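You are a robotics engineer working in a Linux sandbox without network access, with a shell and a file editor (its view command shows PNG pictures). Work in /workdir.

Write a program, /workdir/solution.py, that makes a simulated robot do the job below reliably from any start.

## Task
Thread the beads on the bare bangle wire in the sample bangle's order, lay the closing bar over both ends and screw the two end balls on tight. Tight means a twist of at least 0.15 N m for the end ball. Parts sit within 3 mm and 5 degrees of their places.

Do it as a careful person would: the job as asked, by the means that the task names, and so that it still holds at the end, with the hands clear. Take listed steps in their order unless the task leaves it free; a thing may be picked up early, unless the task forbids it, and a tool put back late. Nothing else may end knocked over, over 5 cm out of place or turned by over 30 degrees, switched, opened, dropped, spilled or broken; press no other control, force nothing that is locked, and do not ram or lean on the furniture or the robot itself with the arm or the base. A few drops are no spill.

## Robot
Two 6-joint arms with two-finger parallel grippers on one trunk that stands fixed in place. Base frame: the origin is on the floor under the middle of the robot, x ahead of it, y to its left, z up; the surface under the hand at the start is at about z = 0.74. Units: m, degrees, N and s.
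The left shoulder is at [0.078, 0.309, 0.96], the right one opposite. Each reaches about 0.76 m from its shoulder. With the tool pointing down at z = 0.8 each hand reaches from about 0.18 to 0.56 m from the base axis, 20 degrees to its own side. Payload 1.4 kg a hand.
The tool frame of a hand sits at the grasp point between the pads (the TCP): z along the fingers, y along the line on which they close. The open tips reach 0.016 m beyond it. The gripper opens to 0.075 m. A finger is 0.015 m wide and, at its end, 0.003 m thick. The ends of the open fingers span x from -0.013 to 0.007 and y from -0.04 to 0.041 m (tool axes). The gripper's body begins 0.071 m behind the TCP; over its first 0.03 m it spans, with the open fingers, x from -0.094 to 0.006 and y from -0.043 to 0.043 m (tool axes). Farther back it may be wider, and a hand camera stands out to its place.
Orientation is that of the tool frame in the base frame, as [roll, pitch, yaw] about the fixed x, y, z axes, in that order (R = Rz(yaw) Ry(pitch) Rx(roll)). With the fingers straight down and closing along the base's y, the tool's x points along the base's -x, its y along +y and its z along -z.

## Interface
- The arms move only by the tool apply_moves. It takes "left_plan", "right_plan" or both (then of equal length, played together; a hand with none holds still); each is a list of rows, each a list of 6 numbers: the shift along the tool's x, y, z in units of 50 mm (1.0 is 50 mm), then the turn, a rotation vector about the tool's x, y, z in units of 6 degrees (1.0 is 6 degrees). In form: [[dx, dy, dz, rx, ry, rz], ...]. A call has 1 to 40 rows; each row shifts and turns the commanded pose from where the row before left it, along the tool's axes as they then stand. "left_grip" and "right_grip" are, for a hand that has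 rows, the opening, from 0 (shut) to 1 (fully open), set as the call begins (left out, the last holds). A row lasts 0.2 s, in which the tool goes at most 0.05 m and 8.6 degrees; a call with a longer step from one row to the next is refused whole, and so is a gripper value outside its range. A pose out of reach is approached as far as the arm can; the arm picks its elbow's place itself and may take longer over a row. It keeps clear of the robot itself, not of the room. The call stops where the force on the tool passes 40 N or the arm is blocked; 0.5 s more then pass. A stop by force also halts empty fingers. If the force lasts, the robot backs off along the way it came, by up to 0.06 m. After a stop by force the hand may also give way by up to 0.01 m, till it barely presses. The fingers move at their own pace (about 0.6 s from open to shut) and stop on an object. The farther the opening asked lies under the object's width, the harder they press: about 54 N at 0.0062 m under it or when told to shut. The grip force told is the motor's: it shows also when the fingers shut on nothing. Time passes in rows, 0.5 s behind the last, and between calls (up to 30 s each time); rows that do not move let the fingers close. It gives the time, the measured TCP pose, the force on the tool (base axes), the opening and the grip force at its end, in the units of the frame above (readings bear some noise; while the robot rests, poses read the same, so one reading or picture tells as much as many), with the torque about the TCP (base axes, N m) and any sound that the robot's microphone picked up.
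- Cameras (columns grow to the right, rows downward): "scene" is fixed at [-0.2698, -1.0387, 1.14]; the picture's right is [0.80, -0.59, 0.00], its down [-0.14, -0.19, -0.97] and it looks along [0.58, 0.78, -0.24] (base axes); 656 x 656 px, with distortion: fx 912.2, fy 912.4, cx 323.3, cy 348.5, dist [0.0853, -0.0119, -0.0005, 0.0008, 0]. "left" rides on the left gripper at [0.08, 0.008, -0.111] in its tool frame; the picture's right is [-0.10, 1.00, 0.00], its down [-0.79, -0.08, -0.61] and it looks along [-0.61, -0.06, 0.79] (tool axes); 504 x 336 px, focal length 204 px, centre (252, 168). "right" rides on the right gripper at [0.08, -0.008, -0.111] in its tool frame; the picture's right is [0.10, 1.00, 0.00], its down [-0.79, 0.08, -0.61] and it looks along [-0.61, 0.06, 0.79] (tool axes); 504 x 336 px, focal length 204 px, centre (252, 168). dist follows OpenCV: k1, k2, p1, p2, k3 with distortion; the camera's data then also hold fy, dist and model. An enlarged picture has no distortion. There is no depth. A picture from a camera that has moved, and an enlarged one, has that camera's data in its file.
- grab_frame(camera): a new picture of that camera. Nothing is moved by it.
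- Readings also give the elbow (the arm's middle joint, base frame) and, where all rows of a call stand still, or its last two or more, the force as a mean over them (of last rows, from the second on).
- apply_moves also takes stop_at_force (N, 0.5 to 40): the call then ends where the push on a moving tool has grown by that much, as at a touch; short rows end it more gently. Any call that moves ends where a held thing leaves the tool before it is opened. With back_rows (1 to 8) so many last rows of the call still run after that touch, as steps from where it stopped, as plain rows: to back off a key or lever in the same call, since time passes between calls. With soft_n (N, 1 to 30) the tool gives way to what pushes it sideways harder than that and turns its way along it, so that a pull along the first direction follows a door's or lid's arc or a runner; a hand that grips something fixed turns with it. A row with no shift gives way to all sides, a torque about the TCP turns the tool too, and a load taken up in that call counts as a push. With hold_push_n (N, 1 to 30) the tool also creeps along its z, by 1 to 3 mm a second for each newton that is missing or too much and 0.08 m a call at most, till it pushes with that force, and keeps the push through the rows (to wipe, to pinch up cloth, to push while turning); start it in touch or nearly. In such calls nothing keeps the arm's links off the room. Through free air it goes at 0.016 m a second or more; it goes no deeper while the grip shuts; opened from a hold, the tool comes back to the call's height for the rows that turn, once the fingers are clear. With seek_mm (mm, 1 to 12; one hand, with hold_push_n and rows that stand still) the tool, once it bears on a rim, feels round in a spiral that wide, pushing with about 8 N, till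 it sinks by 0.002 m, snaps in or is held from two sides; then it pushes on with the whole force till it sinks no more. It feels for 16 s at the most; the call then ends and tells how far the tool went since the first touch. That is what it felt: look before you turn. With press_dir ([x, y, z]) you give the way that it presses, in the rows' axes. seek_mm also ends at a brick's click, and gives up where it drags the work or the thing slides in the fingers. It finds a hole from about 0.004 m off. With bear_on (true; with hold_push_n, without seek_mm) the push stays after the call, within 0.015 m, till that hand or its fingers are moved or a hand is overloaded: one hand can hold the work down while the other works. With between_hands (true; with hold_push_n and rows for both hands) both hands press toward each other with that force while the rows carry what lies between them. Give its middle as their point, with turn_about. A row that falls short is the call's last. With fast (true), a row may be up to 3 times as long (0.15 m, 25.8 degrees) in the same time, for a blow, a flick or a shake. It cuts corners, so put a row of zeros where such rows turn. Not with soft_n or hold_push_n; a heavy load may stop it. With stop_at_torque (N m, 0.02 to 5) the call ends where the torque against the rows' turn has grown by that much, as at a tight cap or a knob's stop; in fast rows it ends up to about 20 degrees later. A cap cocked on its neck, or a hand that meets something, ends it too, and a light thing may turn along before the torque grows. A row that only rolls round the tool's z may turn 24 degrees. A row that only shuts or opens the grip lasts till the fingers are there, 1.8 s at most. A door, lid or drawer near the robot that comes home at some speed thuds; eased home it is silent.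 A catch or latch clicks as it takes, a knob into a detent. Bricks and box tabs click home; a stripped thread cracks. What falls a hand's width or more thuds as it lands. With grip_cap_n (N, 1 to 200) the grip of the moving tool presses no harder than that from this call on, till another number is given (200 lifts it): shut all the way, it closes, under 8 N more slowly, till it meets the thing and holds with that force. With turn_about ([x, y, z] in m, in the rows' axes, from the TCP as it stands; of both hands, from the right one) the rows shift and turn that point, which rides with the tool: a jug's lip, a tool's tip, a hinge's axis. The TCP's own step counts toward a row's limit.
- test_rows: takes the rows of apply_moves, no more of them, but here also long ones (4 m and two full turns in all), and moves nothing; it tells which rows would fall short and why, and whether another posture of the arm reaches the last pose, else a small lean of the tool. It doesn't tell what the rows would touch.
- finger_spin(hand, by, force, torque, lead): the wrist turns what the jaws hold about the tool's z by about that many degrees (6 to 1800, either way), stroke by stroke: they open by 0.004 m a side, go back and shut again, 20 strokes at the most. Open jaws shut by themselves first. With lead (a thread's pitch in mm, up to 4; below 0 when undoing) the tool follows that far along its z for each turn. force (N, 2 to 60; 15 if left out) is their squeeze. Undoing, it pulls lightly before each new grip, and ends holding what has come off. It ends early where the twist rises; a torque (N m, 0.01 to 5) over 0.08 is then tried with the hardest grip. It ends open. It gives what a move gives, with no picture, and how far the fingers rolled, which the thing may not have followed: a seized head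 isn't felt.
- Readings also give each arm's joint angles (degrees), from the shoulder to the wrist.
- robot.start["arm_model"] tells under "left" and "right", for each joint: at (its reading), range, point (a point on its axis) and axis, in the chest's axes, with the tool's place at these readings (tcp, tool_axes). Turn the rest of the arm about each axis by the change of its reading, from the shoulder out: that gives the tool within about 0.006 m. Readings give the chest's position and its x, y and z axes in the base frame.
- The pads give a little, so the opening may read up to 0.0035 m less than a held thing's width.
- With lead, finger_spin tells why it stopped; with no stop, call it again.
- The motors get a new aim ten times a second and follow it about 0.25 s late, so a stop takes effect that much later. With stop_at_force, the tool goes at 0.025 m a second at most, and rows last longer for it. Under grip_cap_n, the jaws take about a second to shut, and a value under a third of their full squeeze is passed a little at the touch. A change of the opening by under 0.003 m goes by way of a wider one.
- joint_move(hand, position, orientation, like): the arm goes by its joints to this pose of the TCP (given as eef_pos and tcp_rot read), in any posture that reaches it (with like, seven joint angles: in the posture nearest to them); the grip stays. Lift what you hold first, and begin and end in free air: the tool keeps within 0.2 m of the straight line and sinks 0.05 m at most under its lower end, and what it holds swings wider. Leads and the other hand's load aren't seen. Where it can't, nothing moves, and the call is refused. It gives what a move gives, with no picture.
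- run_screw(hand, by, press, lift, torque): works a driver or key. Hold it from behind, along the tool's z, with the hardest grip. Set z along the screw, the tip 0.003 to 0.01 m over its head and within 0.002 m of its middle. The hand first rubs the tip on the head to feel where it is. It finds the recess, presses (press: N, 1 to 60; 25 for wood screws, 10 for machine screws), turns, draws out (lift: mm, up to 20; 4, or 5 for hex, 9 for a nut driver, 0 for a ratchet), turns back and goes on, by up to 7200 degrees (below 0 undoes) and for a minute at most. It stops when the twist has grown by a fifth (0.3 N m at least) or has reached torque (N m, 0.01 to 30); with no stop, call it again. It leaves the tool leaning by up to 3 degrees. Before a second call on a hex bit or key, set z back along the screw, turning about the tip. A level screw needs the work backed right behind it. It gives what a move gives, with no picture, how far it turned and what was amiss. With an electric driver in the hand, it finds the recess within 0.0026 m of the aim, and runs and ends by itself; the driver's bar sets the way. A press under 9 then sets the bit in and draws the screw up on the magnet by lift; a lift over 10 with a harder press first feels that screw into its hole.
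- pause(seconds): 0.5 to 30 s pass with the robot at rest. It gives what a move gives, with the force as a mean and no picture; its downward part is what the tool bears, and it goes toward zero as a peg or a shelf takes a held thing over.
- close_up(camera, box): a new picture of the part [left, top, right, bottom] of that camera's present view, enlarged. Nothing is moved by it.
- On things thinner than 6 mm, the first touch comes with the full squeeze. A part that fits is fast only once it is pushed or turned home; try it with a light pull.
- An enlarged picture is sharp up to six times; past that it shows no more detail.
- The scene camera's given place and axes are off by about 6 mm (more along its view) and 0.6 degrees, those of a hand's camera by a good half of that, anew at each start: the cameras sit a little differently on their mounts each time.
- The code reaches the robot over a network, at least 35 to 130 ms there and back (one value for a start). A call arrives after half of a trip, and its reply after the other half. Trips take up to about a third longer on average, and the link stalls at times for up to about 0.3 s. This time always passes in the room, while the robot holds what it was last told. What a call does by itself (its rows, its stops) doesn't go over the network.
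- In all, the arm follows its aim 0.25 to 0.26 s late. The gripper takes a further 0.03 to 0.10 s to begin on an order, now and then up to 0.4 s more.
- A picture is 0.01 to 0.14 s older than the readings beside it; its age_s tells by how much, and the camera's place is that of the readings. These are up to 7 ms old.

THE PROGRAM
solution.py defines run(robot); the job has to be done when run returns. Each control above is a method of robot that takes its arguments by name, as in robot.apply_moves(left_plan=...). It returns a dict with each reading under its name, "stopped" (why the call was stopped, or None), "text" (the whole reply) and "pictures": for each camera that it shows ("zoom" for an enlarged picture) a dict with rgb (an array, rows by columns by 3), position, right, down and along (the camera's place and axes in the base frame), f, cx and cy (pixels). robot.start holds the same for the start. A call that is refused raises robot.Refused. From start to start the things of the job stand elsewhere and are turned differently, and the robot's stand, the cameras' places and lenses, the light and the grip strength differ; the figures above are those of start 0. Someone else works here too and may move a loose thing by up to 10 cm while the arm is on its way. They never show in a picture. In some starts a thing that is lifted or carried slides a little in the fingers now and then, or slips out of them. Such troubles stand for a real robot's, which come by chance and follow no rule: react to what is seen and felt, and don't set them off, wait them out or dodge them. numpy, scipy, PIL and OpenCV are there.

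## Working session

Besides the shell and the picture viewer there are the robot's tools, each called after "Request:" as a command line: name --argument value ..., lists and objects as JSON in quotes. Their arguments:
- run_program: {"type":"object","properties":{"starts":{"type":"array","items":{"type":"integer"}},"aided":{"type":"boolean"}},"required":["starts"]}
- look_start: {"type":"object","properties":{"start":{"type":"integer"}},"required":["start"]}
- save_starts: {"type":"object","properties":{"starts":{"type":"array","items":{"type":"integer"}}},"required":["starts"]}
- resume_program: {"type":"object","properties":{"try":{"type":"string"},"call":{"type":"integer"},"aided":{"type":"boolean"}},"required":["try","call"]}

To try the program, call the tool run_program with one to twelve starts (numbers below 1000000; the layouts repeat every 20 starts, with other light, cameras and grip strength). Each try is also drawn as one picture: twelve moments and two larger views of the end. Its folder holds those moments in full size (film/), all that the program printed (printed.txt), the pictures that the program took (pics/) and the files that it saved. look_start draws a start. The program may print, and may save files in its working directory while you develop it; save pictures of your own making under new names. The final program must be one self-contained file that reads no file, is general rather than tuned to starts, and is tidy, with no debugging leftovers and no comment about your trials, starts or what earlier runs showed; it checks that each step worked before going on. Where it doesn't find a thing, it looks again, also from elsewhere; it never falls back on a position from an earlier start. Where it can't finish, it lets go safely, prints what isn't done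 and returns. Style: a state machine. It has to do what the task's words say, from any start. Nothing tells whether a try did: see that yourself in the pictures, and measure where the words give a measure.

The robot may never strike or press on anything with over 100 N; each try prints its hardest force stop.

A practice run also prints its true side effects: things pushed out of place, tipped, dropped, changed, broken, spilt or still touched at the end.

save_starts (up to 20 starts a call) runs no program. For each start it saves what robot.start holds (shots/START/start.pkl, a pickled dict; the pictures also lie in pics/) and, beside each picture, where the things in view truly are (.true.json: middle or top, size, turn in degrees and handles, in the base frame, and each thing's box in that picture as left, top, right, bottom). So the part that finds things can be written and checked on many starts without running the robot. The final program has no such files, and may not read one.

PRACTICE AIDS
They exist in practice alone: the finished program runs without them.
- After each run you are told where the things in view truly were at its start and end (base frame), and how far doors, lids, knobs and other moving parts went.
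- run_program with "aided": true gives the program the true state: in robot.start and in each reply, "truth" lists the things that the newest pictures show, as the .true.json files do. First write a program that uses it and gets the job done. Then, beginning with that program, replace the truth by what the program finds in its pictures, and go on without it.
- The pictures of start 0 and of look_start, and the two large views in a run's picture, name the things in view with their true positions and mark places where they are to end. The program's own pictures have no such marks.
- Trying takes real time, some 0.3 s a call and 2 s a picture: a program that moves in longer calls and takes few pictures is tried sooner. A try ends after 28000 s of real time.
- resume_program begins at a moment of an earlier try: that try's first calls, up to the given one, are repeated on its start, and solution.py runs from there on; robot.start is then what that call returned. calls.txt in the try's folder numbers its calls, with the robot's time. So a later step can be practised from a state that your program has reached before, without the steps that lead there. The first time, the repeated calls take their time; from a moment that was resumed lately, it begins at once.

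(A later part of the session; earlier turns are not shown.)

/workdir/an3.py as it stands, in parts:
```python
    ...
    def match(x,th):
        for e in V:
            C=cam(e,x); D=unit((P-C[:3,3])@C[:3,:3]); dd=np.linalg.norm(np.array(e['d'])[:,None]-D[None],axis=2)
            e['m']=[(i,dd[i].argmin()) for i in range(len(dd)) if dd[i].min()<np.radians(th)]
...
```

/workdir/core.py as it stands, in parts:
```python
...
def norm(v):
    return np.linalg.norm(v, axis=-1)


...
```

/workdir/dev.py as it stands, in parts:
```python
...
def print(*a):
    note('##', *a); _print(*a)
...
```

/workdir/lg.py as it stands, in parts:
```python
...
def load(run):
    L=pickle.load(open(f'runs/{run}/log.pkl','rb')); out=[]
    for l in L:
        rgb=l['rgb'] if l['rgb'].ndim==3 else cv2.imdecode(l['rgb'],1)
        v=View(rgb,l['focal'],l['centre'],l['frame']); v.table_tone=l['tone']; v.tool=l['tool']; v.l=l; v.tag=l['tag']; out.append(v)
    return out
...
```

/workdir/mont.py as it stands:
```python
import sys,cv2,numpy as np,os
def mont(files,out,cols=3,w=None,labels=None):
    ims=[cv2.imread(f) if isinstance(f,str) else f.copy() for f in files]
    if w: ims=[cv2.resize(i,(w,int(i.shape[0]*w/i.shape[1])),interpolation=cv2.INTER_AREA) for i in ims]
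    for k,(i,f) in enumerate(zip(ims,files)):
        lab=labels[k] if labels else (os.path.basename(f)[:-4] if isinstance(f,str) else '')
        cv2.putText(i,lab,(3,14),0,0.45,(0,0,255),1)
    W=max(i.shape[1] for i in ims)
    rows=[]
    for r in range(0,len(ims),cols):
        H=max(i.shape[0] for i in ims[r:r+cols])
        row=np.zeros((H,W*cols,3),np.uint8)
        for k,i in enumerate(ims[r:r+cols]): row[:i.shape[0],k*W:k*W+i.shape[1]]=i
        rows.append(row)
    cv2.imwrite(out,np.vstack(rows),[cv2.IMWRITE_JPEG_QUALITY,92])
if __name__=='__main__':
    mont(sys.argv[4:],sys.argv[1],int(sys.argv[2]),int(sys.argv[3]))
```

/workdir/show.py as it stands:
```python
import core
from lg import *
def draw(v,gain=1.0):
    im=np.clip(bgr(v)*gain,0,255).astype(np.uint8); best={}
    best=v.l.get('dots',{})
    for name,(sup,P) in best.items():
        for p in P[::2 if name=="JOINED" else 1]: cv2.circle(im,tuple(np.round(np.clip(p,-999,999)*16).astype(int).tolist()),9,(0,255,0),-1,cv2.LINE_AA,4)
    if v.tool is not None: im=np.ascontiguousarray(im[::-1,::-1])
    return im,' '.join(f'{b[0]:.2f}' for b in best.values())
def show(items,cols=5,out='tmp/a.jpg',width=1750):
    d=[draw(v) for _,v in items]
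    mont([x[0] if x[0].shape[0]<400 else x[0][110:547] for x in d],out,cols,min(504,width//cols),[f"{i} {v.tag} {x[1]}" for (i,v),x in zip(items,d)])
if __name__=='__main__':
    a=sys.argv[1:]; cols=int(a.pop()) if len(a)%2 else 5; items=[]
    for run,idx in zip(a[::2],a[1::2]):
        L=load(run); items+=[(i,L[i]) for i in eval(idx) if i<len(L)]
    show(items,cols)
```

```bash
cd /workdir && python3 - <<'E'
import cv2,numpy as np
ims=[cv2.imread(f'runs/{r}/film.png')[600:] for r in ('024_start111','021_start0')]
cv2.imwrite('tmp/a.jpg',cv2.resize(np.vstack(ims),None,fx=1.4,fy=1.4,interpolation=cv2.INTER_CUBIC))
E
cat runs/020*/trace.txt runs/021*/trace.txt | cut -c1-230 | tail -60
```

```text
[-1] >> exp call 90 snap 0 t=393 real=255 13
[0] start [([0.495, -0.012, 0.87], -152.0)]
[1] grip [490.22 -11.35 870.17] [-0.90 -0.60  0.00] [ 0.05  0.04  0.00] -0.002 21.1 0.015
[1] !! exp stopped in row 2 (right hand): the torque grew by the amount asked; the commanded pose is now the measured one
[1] TURN 0.03 25 6 turned 2.1 [ 1.38 -0.12 -0.28] [-4.80 -2.00 -0.10] [ 0.07 -0.04 -0.09] -0.106 20.9 0.015 stopped in row 2 (right hand): the torque grew by the amount asked; the commanded pose is now the measured one
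[2]    held [([0.495, -0.012, 0.87], -152.0)]
[3]    open [([0.495, -0.012, 0.87], -152.0)]
[4] grip [491.37 -13.66 869.67] [-2.90 -1.30 -0.40] [ 0.06 -0.08 -0.01] -0.019 26.4 0.015
[4] !! exp stopped in row 2 (right hand): the torque grew by the amount asked; the commanded pose is now the measured one
[4] TURN 0.03 25 6 turned 1.8 [-2.29  0.37 -2.80] [-4.90 -2.00  0.60] [ 0.05 -0.02 -0.09] -0.101 26.1 0.015 stopped in row 2 (right hand): the torque grew by the amount asked; the commanded pose is now the measured one
[5]    held [([0.495, -0.012, 0.87], -152.0)]
[6]    open [([0.495, -0.012, 0.87], -152.0)]
[7] grip [491.46 -13.66 869.79] [-0.60  0.40 -0.60] [ 0.01 -0.09 -0.03] -0.034 54.4 0.015
[7] !! exp stopped in row 3 (right hand): the torque grew by the amount asked; the commanded pose is now the measured one
[7] TURN 0.03 200 1 turned 0.6 [-1.08  1.00 -0.81] [-2.30 -1.20  0.70] [ 0.09  0.03  0.10] 0.098 54.3 0.015 stopped in row 3 (right hand): the torque grew by the amount asked; the commanded pose is now the measured one
[8]    held [([0.495, -0.012, 0.87], -152.0)]
[9]    open [([0.495, -0.012, 0.87], -152.0)]
[10] grip [491.44 -13.68 869.93] [-2.10 -0.30  0.90] [-0.02 -0.01 -0.01] -0.017 53.8 0.015
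[10] !! exp stopped in row 3 (right hand): the torque grew by the amount asked; the commanded pose is now the measured one
[10] TURN 0.06 200 1 turned -0.2 [-1.31  0.82 -0.58] [-0.60 -0.40 -0.20] [-0.01 -0.10  0.07] 0.07 53.7 0.015 stopped in row 3 (right hand): the torque grew by the amount asked; the commanded pose is now the measured one
[11]    held [([0.495, -0.012, 0.87], -152.0)]
[12]    open [([0.495, -0.012, 0.87], -152.0)]
[13] grip [491.13 -12.59 870.37] [-2.40 -0.90  0.20] [-0.02 -0.03 -0.01] -0.018 53.8 0.015
[13] !! exp stopped in row 3 (right hand): the torque grew by the amount asked; the commanded pose is now the measured one
[13] TURN 0.1 200 1 turned 0.2 [-0.95  1.02 -0.12] [-1.20 -0.70  0.30] [-0.02 -0.06  0.06] 0.058 54.2 0.015 stopped in row 3 (right hand): the torque grew by the amount asked; the commanded pose is now the measured one
[14]    held [([0.495, -0.012, 0.87], -153.0)]
[15]    open [([0.495, -0.012, 0.87], -153.0)]
[16] grip [491.56 -13.48 869.82] [-3.70 -2.00  0.30] [ 0.02 -0.02 -0.08] -0.091 54.3 0.015
[16] !! exp stopped in row 3 (right hand): the torque grew by the amount asked; the commanded pose is now the measured one
[16] TURN 0.15 200 1 turned 0.6 [-1.14  1.68  0.03] [-0.10  0.20 -0.50] [ 0.02  0.08  0.04] 0.039 54.0 0.015 stopped in row 3 (right hand): the torque grew by the amount asked; the commanded pose is now the measured one
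[17]    held [([0.495, -0.012, 0.87], -153.0)]
[18]    open [([0.495, -0.012, 0.87], -153.0)]
[19] grip [491.50 -13.39 869.99] [ 1.40  0.70  1.20] [-0.05  0.00 -0.04] -0.037 53.9 0.015
[19] !! exp stopped in row 10 (right hand): the torque grew by the amount asked; the commanded pose is now the measured one
[19] TURN 0.2 200 1 turned 6.2 [-1.19  2.05  0.20] [-0.10 -1.30 -1.30] [-0.04  0.00  0.04] 0.045 54.6 0.015 stopped in row 10 (right hand): the torque grew by the amount asked; the commanded pose is now the measured one
[20]    held [([0.495, -0.012, 0.87], -157.0)]
[21]    open [([0.495, -0.012, 0.87], -157.0)]
[22] grip [491.52 -13.23 869.83] [ 0.00 -0.60  0.60] [-0.02  0.06  0.05] 0.052 54.2 0.015
[22] !! exp stopped in row 3 (right hand): the torque grew by the amount asked; the commanded pose is now the measured one
[22] TURN 0.15 200 4 turned 3.6 [-0.49  1.03  0.31] [-3.30 -1.20 -1.20] [-0.05 -0.05 -0.17] -0.173 54.0 0.015 stopped in row 3 (right hand): the torque grew by the amount asked; the commanded pose is now the measured one
[23]    held [([0.495, -0.012, 0.87], -156.0)]
[24]    open [([0.495, -0.012, 0.87], -157.0)]
[25] grip [491.34 -13.36 869.73] [ 1.80  1.10 -0.10] [-0.02 -0.04  0.01] 0.016 54.2 0.015
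[25] !! exp stopped in row 6 (right hand): the torque grew by the amount asked; the commanded pose is now the measured one
[25] TURN 0.25 200 4 turned 15.8 [-1.38  2.40 -0.43] [-1.90 -1.60 -0.20] [ 0.03  0.01 -0.13] -0.126 53.9 0.015 stopped in row 6 (right hand): the torque grew by the amount asked; the commanded pose is now the measured one
[26]    held [([0.496, -0.012, 0.87], -167.0)]
[27]    open [([0.496, -0.012, 0.87], -167.0)]
[-1] >> exp call 90 snap 0 t=393 real=2 13
[0] see 90 0.93 [492.15 -11.60 870.11] [ 3.60  1.30  0.70] [-0.10  0.01 -0.01] 0.02 [-0.47 -0.56 -1.14 -0.86  0.20 -0.15] 0.1 0.036
[1] see 60 0.96 [490.07 -11.76 870.45] [ 3.30  0.30  0.90] [-0.03  0.03  0.03] 0.042 [-0.80 -0.61 -1.12 -0.71  0.26 -0.14] 0.1 0.036
[2] see 30 1.0 [489.54 -11.01 870.39] [ 1.60 -0.90  0.40] [ 0.00  0.01  0.00] 0.008 [-0.85 -0.24 -0.37 -0.21  0.27 -0.06] 0.1 0.036
[3] see 0 0.91 [489.15  -9.42 869.98] [-2.60 -3.00 -0.90] [ 0.02  0.02  0.02] 0.028 [-0.49  0.71  1.40  0.95  0.13 -0.14] 0.1 0.036
[4] see -30 0.99 [489.73  -7.70 869.86] [-3.00 -3.60 -0.90] [ 0.08  0.01 -0.01] 0.011 [-0.64  0.73  1.36  1.07  0.07 -0.16] 0.1 0.036
[4] grip [ 1.00  1.70  0.50] [-0.08  0.15 -0.01] -0.005 [ 0.44 -0.20 -0.43 -0.25 -0.16  0.05] 54.0 0.015 [([0.494, -0.012, 0.87], -152.0), ([0.496, -0.048, 0.821], -88.0)]
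[4] TURN 82 83.4 [ 0.88  2.06  0.39] [ 13.00   4.90   0.30] [-0.10  0.23  0.35] 0.386 [-1.31 -0.90 -3.58 -2.88  0.42 -0.69] 54.4 0.015 [([0.496, -0.013, 0.87], -158.0), ([0.496, -0.049, 0.821], -89.0)]
[4] TURN 74 75.9 [ 1.45  1.93  0.07] [ 5.70  2.30  0.30] [-0.02  0.12  0.34] 0.356 [-0.32 -0.48 -1.69 -1.27  0.04 -0.42] 54.2 0.015 [([0.496, -0.013, 0.87], -163.0), ([0.496, -0.049, 0.821], -89.0)]
[4] TURN 66 68.3 [ 1.81  1.87 -0.53] [-8.00 -5.20 -2.10] [ 0.17 -0.12  0.38] 0.362 [ 0.47  1.55  3.24  2.12 -0.32 -0.09] 53.8 0.015 [([0.496, -0.013, 0.87], -168.0), ([0.496, -0.049, 0.821], -90.0)]
[4] TURN 58 59.6 [ 5.40 -1.42  0.04] [ 1.90 -0.10 -1.40] [ 0.09  0.08  0.27] 0.28 [-0.32  0.61  0.06 -0.17 -0.02 -0.21] 53.7 0.015 [([0.5, -0.016, 0.87], -176.0), ([0.494, -0.052, 0.821], -99.0)]
[4] TURN 50 50.9 [ 6.78 -4.57  0.75] [ 7.80  2.60 -1.10] [ 0.04  0.10  0.16] 0.231 [-0.95  0.05 -1.87 -1.54  0.24 -0.24] 54.0 0.015 [([0.501, -0.02, 0.87], 176.0), ([0.49, -0.055, 0.821], -107.0)]
[4] open [([0.501, -0.02, 0.87], 176.0), ([0.49, -0.055, 0.821], -107.0)]
```

View /workdir/tmp/a.jpg

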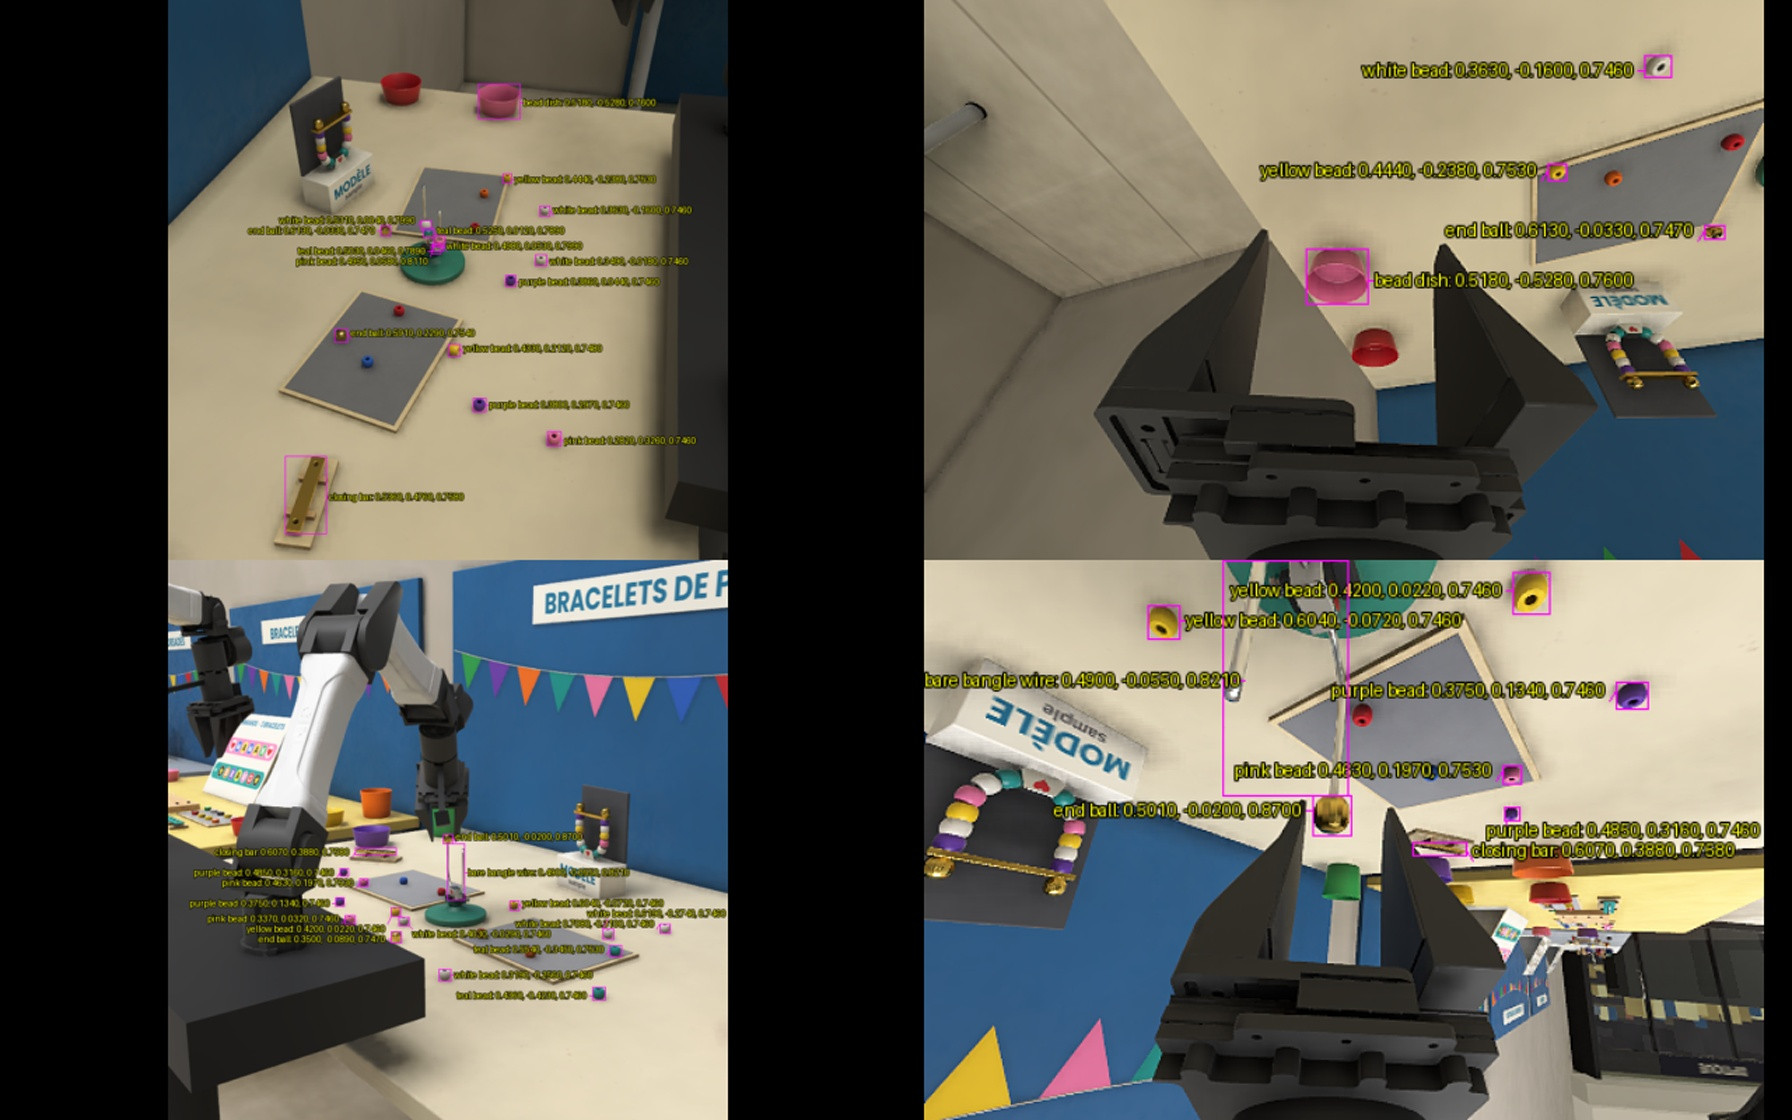

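```bash
cd /workdir && cat > an59.py <<'E'
from lg import *
for run in ('030_start402','030_start406'):
    M=pickle.load(open(f'runs/{run}/moves.pkl','rb'))
    for i in range(5,len(M)-1):
        if all(M[j][1]==1 and M[j][2] for j in range(i-4,i+1)) and norm(M[i][7]*[1,1,.6])>.0045 and np.abs(M[i][4]-M[i-4][4]).max()<.002:
            print(run,i)
            for m in M[i-7:i+1]: print('  ',m[1],m[2],'goal',np.degrees(m[4]).round(0),'from',np.degrees(m[3]-m[4]),'to',np.degrees(m[5]-m[4]),'bias',np.degrees(m[6]),m[7]*1e3)
E
python3 an59.py
```

```text
030_start406 403
   1 True goal [ 25.00  56.00  46.00  54.00  62.00 -44.00] from [-0.00  0.30 -1.07  0.66  0.01  0.02] to [-0.00  0.06 -0.14  0.03  0.09  0.01] bias [-0.09 -0.03  0.00  0.18 -0.11 -0.14] [ 0.44 -0.12  0.08]
   12 False goal [  36.00   56.00   45.00   54.00  117.00   52.00] from [-10.75  -0.49   1.18  -0.93 -55.03 -95.67] to [-0.02 -0.55  1.15 -1.01 -0.01 -0.10] bias [-0.09  0.00 -0.07  0.19 -0.06 -0.14] [ 0.29 -0.04 -0.13]
   8 True goal [ 25.00  56.00  45.00  55.00  62.00 -44.00] from [10.84  0.08  0.57 -0.58 54.96 95.50] to [ 0.03 -0.60  1.17 -0.68 -0.13 -0.12] bias [-0.09  0.00 -0.07  0.19 -0.06 -0.14] [-1.15  0.12  0.00]
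   1 True goal [ 25.00  56.00  46.00  54.00  62.00 -44.00] from [-0.01 -0.64  0.39  0.17 -0.14 -0.16] to [-0.01  0.05 -0.19 -0.38  0.38  0.23] bias [-0.06 -0.55  1.01 -0.44 -0.18 -0.25] [ 2.38 -0.03  0.70]
   1 True goal [ 25.00  56.00  46.00  54.00  62.00 -44.00] from [-0.01  0.05 -0.19 -0.38  0.38  0.23] to [-0.01 -0.05  0.33  0.70 -0.30 -0.05] bias [-0.07 -0.52  0.91 -0.63  0.02 -0.13] [-3.99 -1.05 -1.86]
   1 True goal [ 25.00  56.00  46.00  54.00  62.00 -44.00] from [-0.01 -0.05  0.33  0.70 -0.30 -0.05] to [-0.01 -0.07 -0.34 -0.36  0.20 -0.05] bias [-0.07 -0.54  1.04 -0.35 -0.10 -0.16] [ 2.91  0.66  2.80]
   1 True goal [ 25.00  56.00  46.00  54.00  62.00 -44.00] from [-0.01 -0.07 -0.34 -0.36  0.20 -0.05] to [-0.01  0.21  0.25  0.09  0.12 -0.02] bias [-0.07 -0.57  0.92 -0.48 -0.03 -0.17] [-1.23 -1.03 -3.47]
   1 True goal [ 25.00  56.00  46.00  54.00  62.00 -44.00] from [-0.01  0.21  0.25  0.09  0.12 -0.02] to [-0.01  0.20 -1.86  0.83 -0.46 -0.07] bias [-0.08 -0.50  1.01 -0.45  0.01 -0.18] [ 2.64  2.55  7.85]
```

```bash
cd /workdir && cat > creep.py <<'E'
import re,glob,sys,numpy as np
num=lambda s:[float(x) for x in re.findall(r'-?\d+\.?\d*',s)]
for f in sorted(glob.glob(f'runs/{sys.argv[1]}*/trace.txt')):
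    st=''; seq=[]; W=[]; out=[]
    for l in open(f):
        if '>>' in l:
            st=l.split()[2]; n=l.split()[-1]
            if st in('measure_swing','finish') and seq:
                a=np.array([s[1] for s in seq]); d=np.diff(a,axis=0)
                out.append(f"    {side} total {(a[-1]-a[0])[:2].round(1)} big: "+' '.join(f"{i}{seq[i][0][0]}({x[0]:.1f},{x[1]:.1f})" for i,x in enumerate(d) if np.hypot(*x[:2])>1.2)+f' of {len(d)}'); seq=[]
        elif '] strokes' in l: side=l.split()[2]
        elif ']   ball' in l and st!='measure_swing': seq.append((st,num(l.split('ball')[1])[1:4]))
        elif '] wire' in l and st in('check','find_wire'): W.append((n,num(l.split('wire')[1])[1:]))
    print(f[5:18],'yaw',[(n,round(w[3],1)) for n,w in W[:1]+W[-4:]]); print('\n'.join(out))
E
python3 creep.py 030
```

```text
030_start209/ yaw [('0', -0.9), ('11', 0.1), ('12', 0.5), ('13', 0.9), ('14', -1.7)]
    right total [-1.3  1.4] big: 15r(-1.2,0.7) 17t(1.8,-1.6) 19r(-1.3,1.3) of 21
    right total [-3.  -1.9] big: 0r(0.7,-2.8) 1r(-0.9,2.4) 3r(-0.1,-1.4) 10r(0.3,-1.2) 11r(-0.6,1.8) 14r(-2.0,1.9) of 16
030_start216/ yaw [('0', 0.6), ('11', 0.7), ('12', 1.0), ('13', 1.3), ('14', -1.3)]
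    left total [-0.8  1.6] big: 0r(-0.5,-1.2) 14r(-0.3,2.6) of 16
    left total [-0.4  1.1] big: 14r(0.7,2.4) 15r(-0.6,-2.4) 16r(0.0,1.7) of 18
030_start307/ yaw [('0', -0.4), ('11', -0.1), ('12', -0.4), ('13', 0.2), ('14', -1.6)]
    right total [-1.2 -1.1] big: 0r(1.4,-2.3) 16r(-2.6,0.9) of 18
    right total [-3.8  0.1] big: 11r(-0.0,-1.2) 14r(-2.5,1.4) of 16
030_start314/ yaw [('0', -0.3), ('11', -0.1), ('12', 0.4), ('13', -0.1), ('14', -4.5)]
    left total [-0.7  2.9] big: 0r(-0.4,-1.2) 14r(0.4,3.1) of 16
    left total [-1.2  1.5] big: 15r(0.6,2.2) of 17
030_start401/ yaw [('0', -1.0), ('11', 0.3), ('12', 0.5), ('13', 1.8), ('14', 0.0)]
    right total [-1.7  1.8] big: 6r(-0.4,1.2) 8r(0.6,-1.3) 14r(-1.7,1.6) of 16
    right total [-3.1  0.7] big: 1r(0.3,-1.7) 4r(0.6,-1.7) 5r(-0.9,1.6) 6r(0.6,-1.6) 8r(-0.3,1.2) 9r(0.4,-1.6) 10r(-0.4,1.2) 11r(0.3,-1.3) 13r(-0.6,1.7) 14r(-1.8,-0.5) of 16
030_start402/ yaw [('0', -1.3), ('12', 0.5), ('13', 2.2), ('13', 0.8), ('14', -3.1)]
    right total [ 0.1 -0.7] big:  of 5
    right total [-1.2 -0.2] big: 9r(-2.4,1.4) 11t(2.4,-0.8) 13r(-2.9,0.8) 14t(1.3,-0.1) of 15
    right total [-4.8  1.6] big: 14r(-2.6,1.4) 15t(-2.3,1.0) of 16
030_start405/ yaw [('0', -1.0), ('11', 0.1), ('12', 0.4), ('13', 1.9), ('14', -1.2)]
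    left total [0.2 0.9] big: 18r(0.5,1.2) of 20
    right total [-3.7 -0.1] big: 0r(0.7,-1.5) 10r(0.8,-1.0) 16r(-2.1,2.3) 17t(-1.5,0.4) of 18
030_start406/ yaw [('0', -0.2), ('12', -0.1), ('13', 0.9), ('13', 1.6), ('14', -0.5)]
    right total [ 1.5 -0.6] big: 0r(0.5,-1.5) of 17
    right total [-1.2  0.7] big: 0r(0.6,-1.1) 4r(-1.6,1.2) of 6
    right total [-2.9  0.6] big: 2r(-0.6,1.7) 3r(0.7,-2.0) 5r(-1.0,0.6) 6r(1.4,-1.5) 16r(-2.4,2.7) of 18
030_start408/ yaw [('0', -1.2), ('11', -0.1), ('12', 0.1), ('13', -2.5), ('14', -3.2)]
    right total [-0.3 -0.2] big: 0r(0.6,-1.5) 6r(-1.4,1.7) 8r(0.6,-1.3) 18r(-2.2,1.0) of 20
    right total [-3.   0.9] big: 9r(0.4,-1.2) 10r(-0.9,1.9) 11r(1.1,-2.0) 13r(-1.0,1.6) of 16
030_start411/ yaw [('0', 0.3), ('11', 0.4), ('12', 0.5), ('13', 3.8), ('14', 1.1)]
    left total [0.6 2.9] big: 4r(0.9,1.6) 5r(-0.6,-1.7) 14r(0.2,2.1) of 16
    left total [-0.   0.5] big: 14r(0.9,1.9) of 16
030_start413/ yaw [('0', -1.3), ('11', -0.4), ('12', 0.0), ('13', 0.6), ('14', -3.8)]
    right total [-1.2  2.1] big: 0r(-0.7,1.2) 1r(0.6,-1.0) 9r(-1.5,1.1) 10r(1.0,-1.0) 14r(-0.8,2.0) of 16
    right total [-3.8 -1.5] big: 2r(0.5,-2.0) 14r(-1.5,0.5) of 16
030_start415/ yaw [('0', -0.2), ('11', 0.1), ('12', -0.2), ('13', -1.3), ('14', -2.7)]
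    right total [-2.1  0.6] big: 14r(-2.8,1.6) 15t(0.8,-1.0) of 16
    right total [-2.5  0.3] big: 14r(-2.0,1.7) of 16
```

```bash
cd /workdir && grep -n "inspect white\|## " runs/030_start216/trace.txt | cut -c1-150; grep -B7 "fingers missed" runs/030_start216/trace.txt | cut -c1-150; grep -B5 "## pick: the white" runs/030_start{307,401,402}/trace.txt -h| grep -v ">>" | cut -c1-150;  grep -h "inspect white" runs/030_start{307,401}/trace.txt; python3 show.py 030_start216 "[46,47,48,49,50,58,59,60,61,62,63]" 030_start307 "[50,51,109]" 030_start401 "[47]" 5
```

```text
67:[46] inspect white bead 0 [ 694.59  587.36  753.00] [ 0.00  0.00  1.00]
68:[47] ## inspect: the white bead is not where it was
72:[48] inspect white bead 0 [ 665.78  577.72  753.00] [ 0.00  0.00  1.00]
73:[49] ## inspect: the white bead is not where it was
77:[50] inspect white bead 0.665 [ 632.76  189.02  744.00] [-0.00  0.00  1.00]
116:[58] inspect white bead 0.891 [ 441.10 -250.58  746.11] [ 0.01 -0.50  0.87]
123:[61] ## pick: the fingers missed the white bead
127:[62] inspect white bead 0 [ 444.45 -248.32  740.92] [ 0.01 -0.50  0.87]
128:[63] ## inspect: the white bead is not where it was
132:[64] inspect white bead 0.905 [ 540.21 -242.84  751.51] [ 0.00  0.00  1.00]
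289:[109] inspect white bead 0.817 [288.49 -85.25 747.79] [-0.00 -0.00  1.00]
318:[116] ## choose: no white bead is in sight
326:[146] inspect white bead 0.7 [ 419.76 -421.62  746.00] [ 0.57  0.82  0.00]
636:[242] ## Done: the beads match the sample, the bar is on and both end balls are tight
[58] inspect white bead 0.891 [ 441.10 -250.58  746.11] [ 0.01 -0.50  0.87]
[58] >> plan call 160 snap 38 t=251 real=343 3
[58] >> pick call 160 snap 39 t=251 real=345 3
[58] pick right [-88.77 155.00   0.00] [  0.50   0.00  11.20] 0.032
[59]   fit 0.827 [ 2.97  3.14 -3.62] [ 18.12   4.05  38.94] [-0.17 -0.69 -0.38]
[60]   fit 0.694 [ 0.28  0.49 -0.88] [  4.56   1.05  22.78] [ 1.89 -0.81 -0.49]
[61]   fit 0.781 [ 0.09 -1.37 -0.70] [ 0.30 -1.90 16.32] [-0.03 -0.67 -0.39]
[61] ## pick: the fingers missed the white bead
[108] inspect white bead 0.538 [ 676.08   17.96  748.63] [ 0.00 -0.00  1.00]
[108] pick right [  35.57  130.00    0.00] [  3.10   0.00  12.10] 0.032
[109]   fit 0.282 [ 2.91 -1.34 -9.51] [32.29 -2.76 37.96] [-1.44  0.44 -0.01]
[109] ## pick: the white bead is not where it was
--
[46] inspect white bead 0.421 [ 736.09  228.83  746.70] [-0.45  0.05  0.89]
[46] pick left [ -6.47 130.00   0.00] [  1.24   0.00  11.20] 0.032
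[47]   fit 0.335 [ 3.94 -3.78 -8.35] [22.88 -1.46 36.49] [-0.86  1.55 -0.51]
[47] ## pick: the white bead is not where it was
--
[56] inspect white bead 0.945 [ 350.71 -429.30  747.29] [-0.00  0.00  1.00]
[56] pick right [-21.12 140.00   0.00] [  3.10   0.00  12.10] 0.032
[57]   fit 0.024 [ 0.07 -5.40  1.18] [18.11 -4.94 35.31] [-0.54  1.99  0.01]
[57] ## pick: the white bead is not where it was
--
[102] inspect white bead 0.764 [ 294.55 -159.75  746.07] [ 0.00  0.00  1.00]
[102] pick left [-62.51 140.00   0.00] [  3.10   0.00  12.10] 0.032
[103]   fit 0.091 [ 6.06  1.52 -5.02] [ 24.15   6.90  42.20] [ 1.11  0.74  0.01]
[103] ## pick: the white bead is not where it was
[46] inspect white bead 0.55 [ 711.37   63.14  747.17] [-0.00  0.00  1.00]
[50] inspect white bead 0 [ 676.73   83.13  747.17] [-0.00  0.00  1.00]
[52] inspect white bead 0.479 [ 692.05   76.26  745.82] [ 0.00 -0.00  1.00]
[56] inspect white bead 0.629 [ 657.83   88.08  744.76] [ 0.00 -0.00  1.00]
[64] inspect white bead 0.895 [ 492.84 -339.79  753.75] [ 0.00  0.00  1.00]
[108] inspect white bead 0.538 [ 676.08   17.96  748.63] [ 0.00 -0.00  1.00]
[110] inspect white bead 0.575 [ 680.66   16.72  744.89] [-0.00  0.00  1.00]
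[114] inspect white bead 0.611 [ 653.25   27.46  744.83] [-0.00  0.00  1.00]
[122] inspect white bead 0.845 [ 571.95 -251.62  752.67] [ 0.00  0.00  1.00]
[46] inspect white bead 0.421 [ 736.09  228.83  746.70] [-0.45  0.05  0.89]
[48] inspect white bead 0.563 [ 739.39  228.97  744.00] [-0.00  0.00  1.00]
[56] inspect white bead 0.945 [ 350.71 -429.30  747.29] [-0.00  0.00  1.00]
[58] inspect white bead 0 [ 350.71 -429.30  747.29] [-0.00  0.00  1.00]
[60] inspect white bead 0.831 [ 270.61 -441.01  746.26] [-0.00  0.00  1.00]
[100] inspect white bead 0.898 [ 573.20 -102.49  746.69] [ 0.00  0.00  1.00]
[108] inspect white bead 0.686 [ 688.59 -117.03  747.63] [ 0.00  0.00  1.00]
```

View /workdir/tmp/a.jpg

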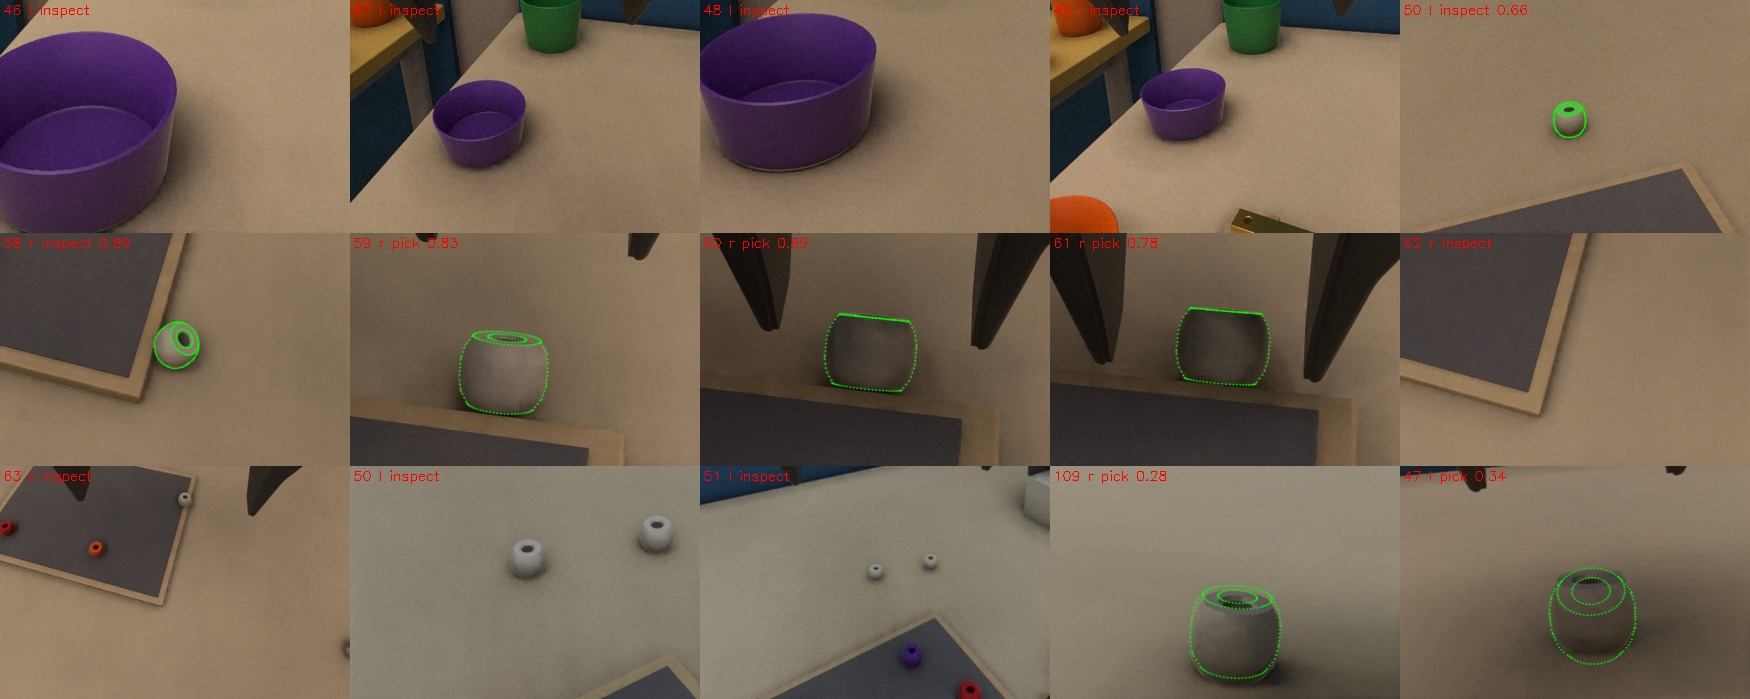

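```bash
cd /workdir && cat > an60.py <<'E'
import re,glob,sys,numpy as np
np.set_printoptions(precision=1,suppress=True,floatmode='fixed',sign=' ',linewidth=200)
num=lambda s:[float(x) for x in re.findall(r'-?\d+\.?\d*',s)]
R=[];F=[]
for f in sorted(sum((glob.glob(f'runs/{p}*/trace.txt') for p in sys.argv[1:]),[])):
    L=open(f).read().split('\n'); kind=''
    for i,l in enumerate(L):
        if '] inspect ' in l: kind=l.split()[2]
        if '] bar ' in l: kind='bar'
        if re.match(r'\[\d+\] pick ',l):
            n=num(l.split('pick')[1]); fits=[]
            for m in L[i+1:i+9]:
                if ']   fit' not in m: break
                fits.append(num(m.split('fit')[1]))
            if fits and fits[0][0]>.25: F.append(fits[0][:4])
            if len(fits)>=3:
                d=np.array(fits[-1][4:7])-n[3:6]
                held=[num(m.split('held')[1]) for m in L[i+4:i+12] if '] held' in m][:1]
                R.append((np.hypot(d[0],d[2]),f[5:18],l.split()[0],kind,180-n[1],len(fits),fits[-1][0],d,np.array(fits[-1][4:7]),np.array(held[0][:7]) if held else None))
D=np.array([r[7] for r in R]); print(len(R),D.mean(0),D.std(0))
for r in sorted(R,key=lambda r:-r[0])[:16]: print(*r[1:])
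F=np.array(F); print(F.mean(0),F.std(0),np.sort(np.linalg.norm(F[:,1:],axis=1))[-20:])
print('weak last',sorted((r[6],r[1],r[2],r[3]) for r in R)[:8])
E
python3 an60.py 028 029 030; python3 - <<'E'
import sys; sys.path.insert(0,'/workdir')
from lg import *
M=pickle.load(open('runs/030_start216/moves.pkl','rb'))
L=load('030_start216'); q=L[61].l['joints']
i=int(np.argmin([norm(m[5]-q) for m in M]))
for m in M[i-6:i+1]: print('  ',m[1],m[2],'goal',np.degrees(m[4]).round(0),'to',np.degrees(m[5]-m[4]),'bias',np.degrees(m[6]),m[7]*1e3)
E
```

```text
509 [ 0.0 -0.0 -0.2] [ 0.8  0.6  0.8]
028_start205/ [78] yellow 45.0 3 0.826 [-6.0  1.1  7.6] [-2.9  1.1 19.7] None
030_start216/ [58] white 25.0 3 0.781 [-0.2 -1.9  5.1] [ 0.3 -1.9 16.3] None
029_start216/ [59] white 25.0 3 0.619 [ 1.3  0.4  4.2] [  1.8   0.4  15.4] None
029_start216/ [202] purple 0.0 3 0.727 [-1.1  0.2  3.9] [-0.6  0.2 15.1] [ 0.6 -0.8  0.0 14.8 -0.2  1.0 -0.0]
028_start214/ [154] end 45.0 3 0.93 [ 3.7 -0.1 -0.0] [ 5.6 -0.1 11.2] [ 0.5  2.0  0.1 10.8  0.0 -0.0 -0.0]
028_start214/ [126] bar 53.0 3 0.563 [-1.3  1.0  3.2] [  1.0   1.0  14.6] [ 0.4  0.7 -0.9  9.8 -0.7  0.8 -2.0]
028_start207/ [38] teal 40.0 3 0.822 [ 3.2 -0.2  0.2] [ 6.3 -0.2 12.3] [ 0.7  7.4 -0.0 11.2 -0.1 -0.1 -0.0]
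030_start314/ [126] bar 40.66 3 0.761 [-1.5 -0.9 -2.6] [ 1.8 -0.9  9.8] [ 0.5 -1.2 -0.6 12.6 -3.3 -1.0  0.5]
030_start401/ [141] end 50.0 3 0.642 [ 1.6 -0.3 -2.4] [ 3.5 -0.3  8.8] [   0.6    3.4    0.5    9.4    0.0  180.0    0.0]
029_start217/ [66] pink 45.0 3 0.692 [ 1.3 -3.1  2.6] [ 2.5 -3.1 13.8] [ 0.7  1.4  0.1 12.3  2.6 -1.5 -0.0]
030_start415/ [126] bar 45.0 3 0.761 [ 0.8  0.1 -2.6] [ 3.2  0.1  8.8] [ 0.6  4.2 -1.1 10.4 -1.2 -0.2 -1.7]
030_start402/ [130] bar 40.0 3 0.757 [-2.4 -0.1 -0.3] [ 0.0 -0.1 11.1] [ 0.7 -2.3 -0.2 12.3  0.3 -0.2 -0.5]
030_start405/ [54] white 40.0 3 0.834 [-1.8 -0.7  1.5] [ 1.3 -0.7 13.6] [ 0.7 -0.4 -0.0 13.4 -0.5  0.3  0.0]
028_start201/ [135] end 50.0 3 0.709 [ 1.2 -0.3 -2.0] [ 3.1 -0.3  9.2] [ 0.5  4.3 -0.0  8.2  0.0 24.0 -0.0]
030_start314/ [30] teal 40.0 3 0.815 [ 1.0  0.4 -2.1] [  4.1   0.4  10.0] [ 0.8  4.1  0.0  9.7 -0.7 -0.6 -0.0]
028_start203/ [46] white 53.0 3 0.635 [ 1.2  0.6 -2.0] [  4.2   0.6  10.1] [ 0.7  5.7  0.5  9.0  3.2  2.2  0.0]
[ 0.8 -0.0 -0.4 -2.3] [ 0.1  1.9  1.9  2.2] [  7.7   7.7   7.8   7.8   7.9   7.9   8.1   8.2   8.2   8.2   8.5   8.7   8.7   8.7   9.4  10.0  10.0  10.0  10.3  10.5]
weak last [(0.482, '030_start402/', '[179]', 'end'), (0.563, '028_start214/', '[126]', 'bar'), (0.569, '029_start307/', '[162]', 'end'), (0.571, '029_start307/', '[88]', 'yellow'), (0.586, '030_start307/', '[160]', 'end'), (0.601, '029_start208/', '[46]', 'white'), (0.619, '029_start216/', '[59]', 'white'), (0.626, '029_start204/', '[51]', 'white')]
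   18 True goal [  13.00   38.00   97.00   51.00  118.00  105.00] to [-0.24 -0.17  0.54 -0.52 -0.16 -0.34] bias [-0.00 -0.02  0.18 -0.28 -0.07 -0.05] [-0.96 -1.34 -1.02]
   1 True goal [  13.00   41.00   97.00   48.00  118.00  105.00] to [ 0.42  0.44 -0.53  0.72  0.27  0.61] bias [-0.21 -0.17  0.64 -0.73 -0.21 -0.34] [-0.67  1.84 -0.70]
   1 True goal [  14.00   43.00   98.00   46.00  118.00  105.00] to [ 0.20 -0.31 -0.62  0.89  0.12  0.07] bias [ 0.02  0.07  0.35 -0.34 -0.07 -0.01] [ 1.44  1.34  4.31]
   1 True goal [  14.00   43.00   98.00   46.00  118.00  105.00] to [ 0.18 -0.39 -0.45  0.53  0.08 -0.25] bias [ 0.19 -0.20 -0.18  0.43  0.04  0.05] [ 1.76  1.44  4.14]
   1 True goal [  14.00   43.00   98.00   46.00  118.00  105.00] to [ 0.05 -0.44 -0.39  0.45 -0.11 -0.13] bias [ 0.28 -0.40 -0.41  0.70  0.08 -0.08] [ 1.99  1.15  4.18]
   1 True goal [  14.00   43.00   98.00   46.00  118.00  105.00] to [ 0.05 -0.61 -0.03  0.05 -0.05  0.17] bias [ 0.30 -0.57 -0.57  0.88  0.04 -0.13] [ 2.04  0.94  3.99]
   1 True goal [  14.00   43.00   98.00   46.00  118.00  105.00] to [ 0.05 -0.56 -0.07  0.15 -0.07  0.18] bias [ 0.32 -0.79 -0.58  0.90  0.02 -0.07] [ 1.81  0.95  3.89]
```

```bash
cd /workdir && grep -B3 "not in the fingers" runs/0*/trace.txt | grep -v "^--" | cut -c6-190 | grep -v ">>" | head -30; python3 - <<'E'
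import re,glob,numpy as np
num=lambda s:[float(x) for x in re.findall(r'-?\d+\.?\d*',s)]
for f in sorted(glob.glob('/workdir/runs/02[4-9]*/trace.txt')+glob.glob('/workdir/runs/03*/trace.txt')):
    prev=None; out=[]
    for l in open(f):
        if '>>' in l: st=l.split()[2]; n=l.split()[-1]
        if ']   fit' in l and st=='pick': prev=num(l.split('fit')[1])[4:7]
        if '] held' in l:
            h=num(l.split('held')[1]); d=np.array(h[1:4])-prev; prev=h[1:4]
            if np.hypot(d[0],d[2])>(2.5 if n!='12' else 4): out.append((n,st,d.round(1).tolist(),h[5],h[0]))
    if out: print(f[14:26],out)
E
```

```text
019_start0/trace.txt-[71]   fit 0.46 [-1.88  1.08 -0.09] [ 2.39 -0.50 13.13] [ 4.22  4.01  1.31]
019_start0/trace.txt-[72] held 0.33 [  2.23   0.37  12.97] [-0.00 -0.00 -0.00] 0.015
019_start0/trace.txt:[72] ## lift: the end ball is not in the fingers as it was
026_start100/trace.txt-[73] held 0.292 [ 1.38 -0.72 12.35] [-0.31  4.30 -0.01] 0.015
026_start100/trace.txt:[73] ## lift: the pink bead is not in the fingers as it was
026_start111/trace.txt-[41]   fit 0.833 [-1.06 -0.27  0.27] [ 2.79 -0.57 11.35] [-0.38  0.22 -0.00]
026_start111/trace.txt-[42] held 0.252 [ 4.89 -0.31 11.92] [-0.14 -3.06 -0.04] 0.015
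026_start111/trace.txt:[42] ## lift: the teal bead is not in the fingers as it was
026_start111/trace.txt-[43] held 0.227 [ 5.47 -0.23 12.27] [-0.09 -2.00 -0.01] 0.015
026_start111/trace.txt:[43] ## lift: the teal bead is not in the fingers as it was
026_start111/trace.txt-[44] held 0.268 [ 4.97 -0.17 11.98] [ 0.73 -4.37 -0.06] 0.015
026_start111/trace.txt:[44] ## lift: the teal bead is not in the fingers as it was
026_start111/trace.txt-[45] held 0.268 [ 4.98 -0.31 11.97] [-2.26 -4.25 -0.00] 0.015
026_start111/trace.txt:[45] ## lift: the teal bead is not in the fingers as it was
027_start110/trace.txt-[145] wire 0.586 [ 493.13   97.11  864.74] -0.446
027_start110/trace.txt-[145] held 0.32 [ 1.54 -0.06  9.26] [-0.00 -0.00  0.00] 0.015
027_start110/trace.txt:[145] ## line_up: the end ball is not in the fingers as it was
027_start110/trace.txt-[148] wire 0.591 [ 492.89   97.03  864.64] -0.516
027_start110/trace.txt-[148] held 0.34 [ 1.60 -0.10  9.31] [-0.00  0.00  0.00] 0.015
027_start110/trace.txt:[148] ## line_up: the end ball is not in the fingers as it was
028_start214/trace.txt-[133] held 0.295 [  3.53 -10.75  14.10] [-0.51  0.76 -4.10] 0.015
028_start214/trace.txt:[133] ## lift: the closing bar is not in the fingers as it was
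024_start100 [('0', 'lift', [3.1, 0.2, -0.7], 0.2, 0.765)]
024_start103 [('8', 'lift', [2.7, -0.1, -0.6], -0.81, 0.834), ('12', 'lift', [-4.4, 0.1, 0.4], -1.54, 0.787), ('14', 'lift', [-0.6, 1.9, -2.5], -0.0, 0.78)]
024_start111 [('3', 'lift', [2.6, -0.6, -0.2], -0.06, 0.779)]
024_start114 [('0', 'lift', [3.6, -1.4, -1.2], -0.62, 0.834)]
026_start100 [('3', 'lift', [-4.4, -1.4, -2.5], -0.03, 0.759), ('12', 'lift', [-0.0, -0.9, 4.1], -0.34, 0.681)]
026_start117 [('4', 'lift', [-3.1, -0.0, -0.0], 0.21, 0.759)]
027_start113 [('2', 'lift', [3.4, -0.2, -1.4], 0.27, 0.722), ('6', 'lift', [3.5, -0.4, 2.4], 1.24, 0.727)]
028_start202 [('14', 'lift', [2.8, 0.1, -0.6], 0.0, 0.464)]
028_start206 [('6', 'lift', [2.9, -1.0, 0.4], -0.39, 0.858)]
028_start207 [('3', 'lift', [-2.3, 0.3, -1.0], 0.58, 0.679)]
028_start214 [('11', 'lift', [2.4, -0.2, -1.1], -0.02, 0.778), ('12', 'lift', [-0.3, -2.0, -4.7], 0.84, 0.431), ('13', 'lift', [-3.7, 0.1, -0.3], -0.0, 0.52)]
029_start204 [('10', 'lift', [-0.5, -0.4, 3.3], 2.64, 0.684)]
029_start208 [('4', 'lift', [-2.1, 1.2, -1.5], 1.9, 0.768), ('12', 'lift', [-3.0, -0.0, 5.1], -0.65, 0.643)]
029_start215 [('8', 'lift', [-0.2, 0.1, -2.9], 0.17, 0.685)]
029_start217 [('12', 'lift', [-4.2, -1.0, -0.5], -0.43, 0.602), ('14', 'lift', [-0.5, -0.0, -2.6], 0.0, 0.67)]
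029_start302 [('0', 'lift', [-2.6, 0.1, 0.5], 0.27, 0.747)]
029_start314 [('4', 'lift', [2.6, 0.1, -1.5], 0.02, 0.753)]
030_start216 [('13', 'lift', [3.4, 0.1, -0.6], -0.0, 0.87)]
030_start307 [('6', 'lift', [3.5, 0.3, -1.5], -0.23, 0.747), ('12', 'lift', [-2.7, -1.0, 3.5], -0.52, 0.687)]
030_start314 [('5', 'lift', [2.7, 0.6, -0.8], -0.3, 0.778), ('7', 'lift', [2.8, -0.4, -1.6], -0.46, 0.809), ('12', 'lift', [-3.1, 0.4, 2.8], -1.01, 0.487)]
030_start402 [('7', 'lift', [-2.9, -0.6, 0.2], -0.76, 0.796)]
030_start406 [('12', 'lift', [-0.8, -0.5, 4.7], -0.57, 0.631)]
030_start408 [('5', 'lift', [-2.3, 0.4, -1.8], -0.99, 0.667), ('12', 'lift', [-1.0, 0.5, 4.1], -0.51, 0.711)]
030_start411 [('0', 'lift', [-1.7, 0.3, -2.4], 0.46, 0.793)]
030_start413 [('6', 'lift', [-2.8, -0.4, -1.0], 0.42, 0.807), ('8', 'lift', [3.0, -1.0, -0.4], 0.65, 0.802)]
```

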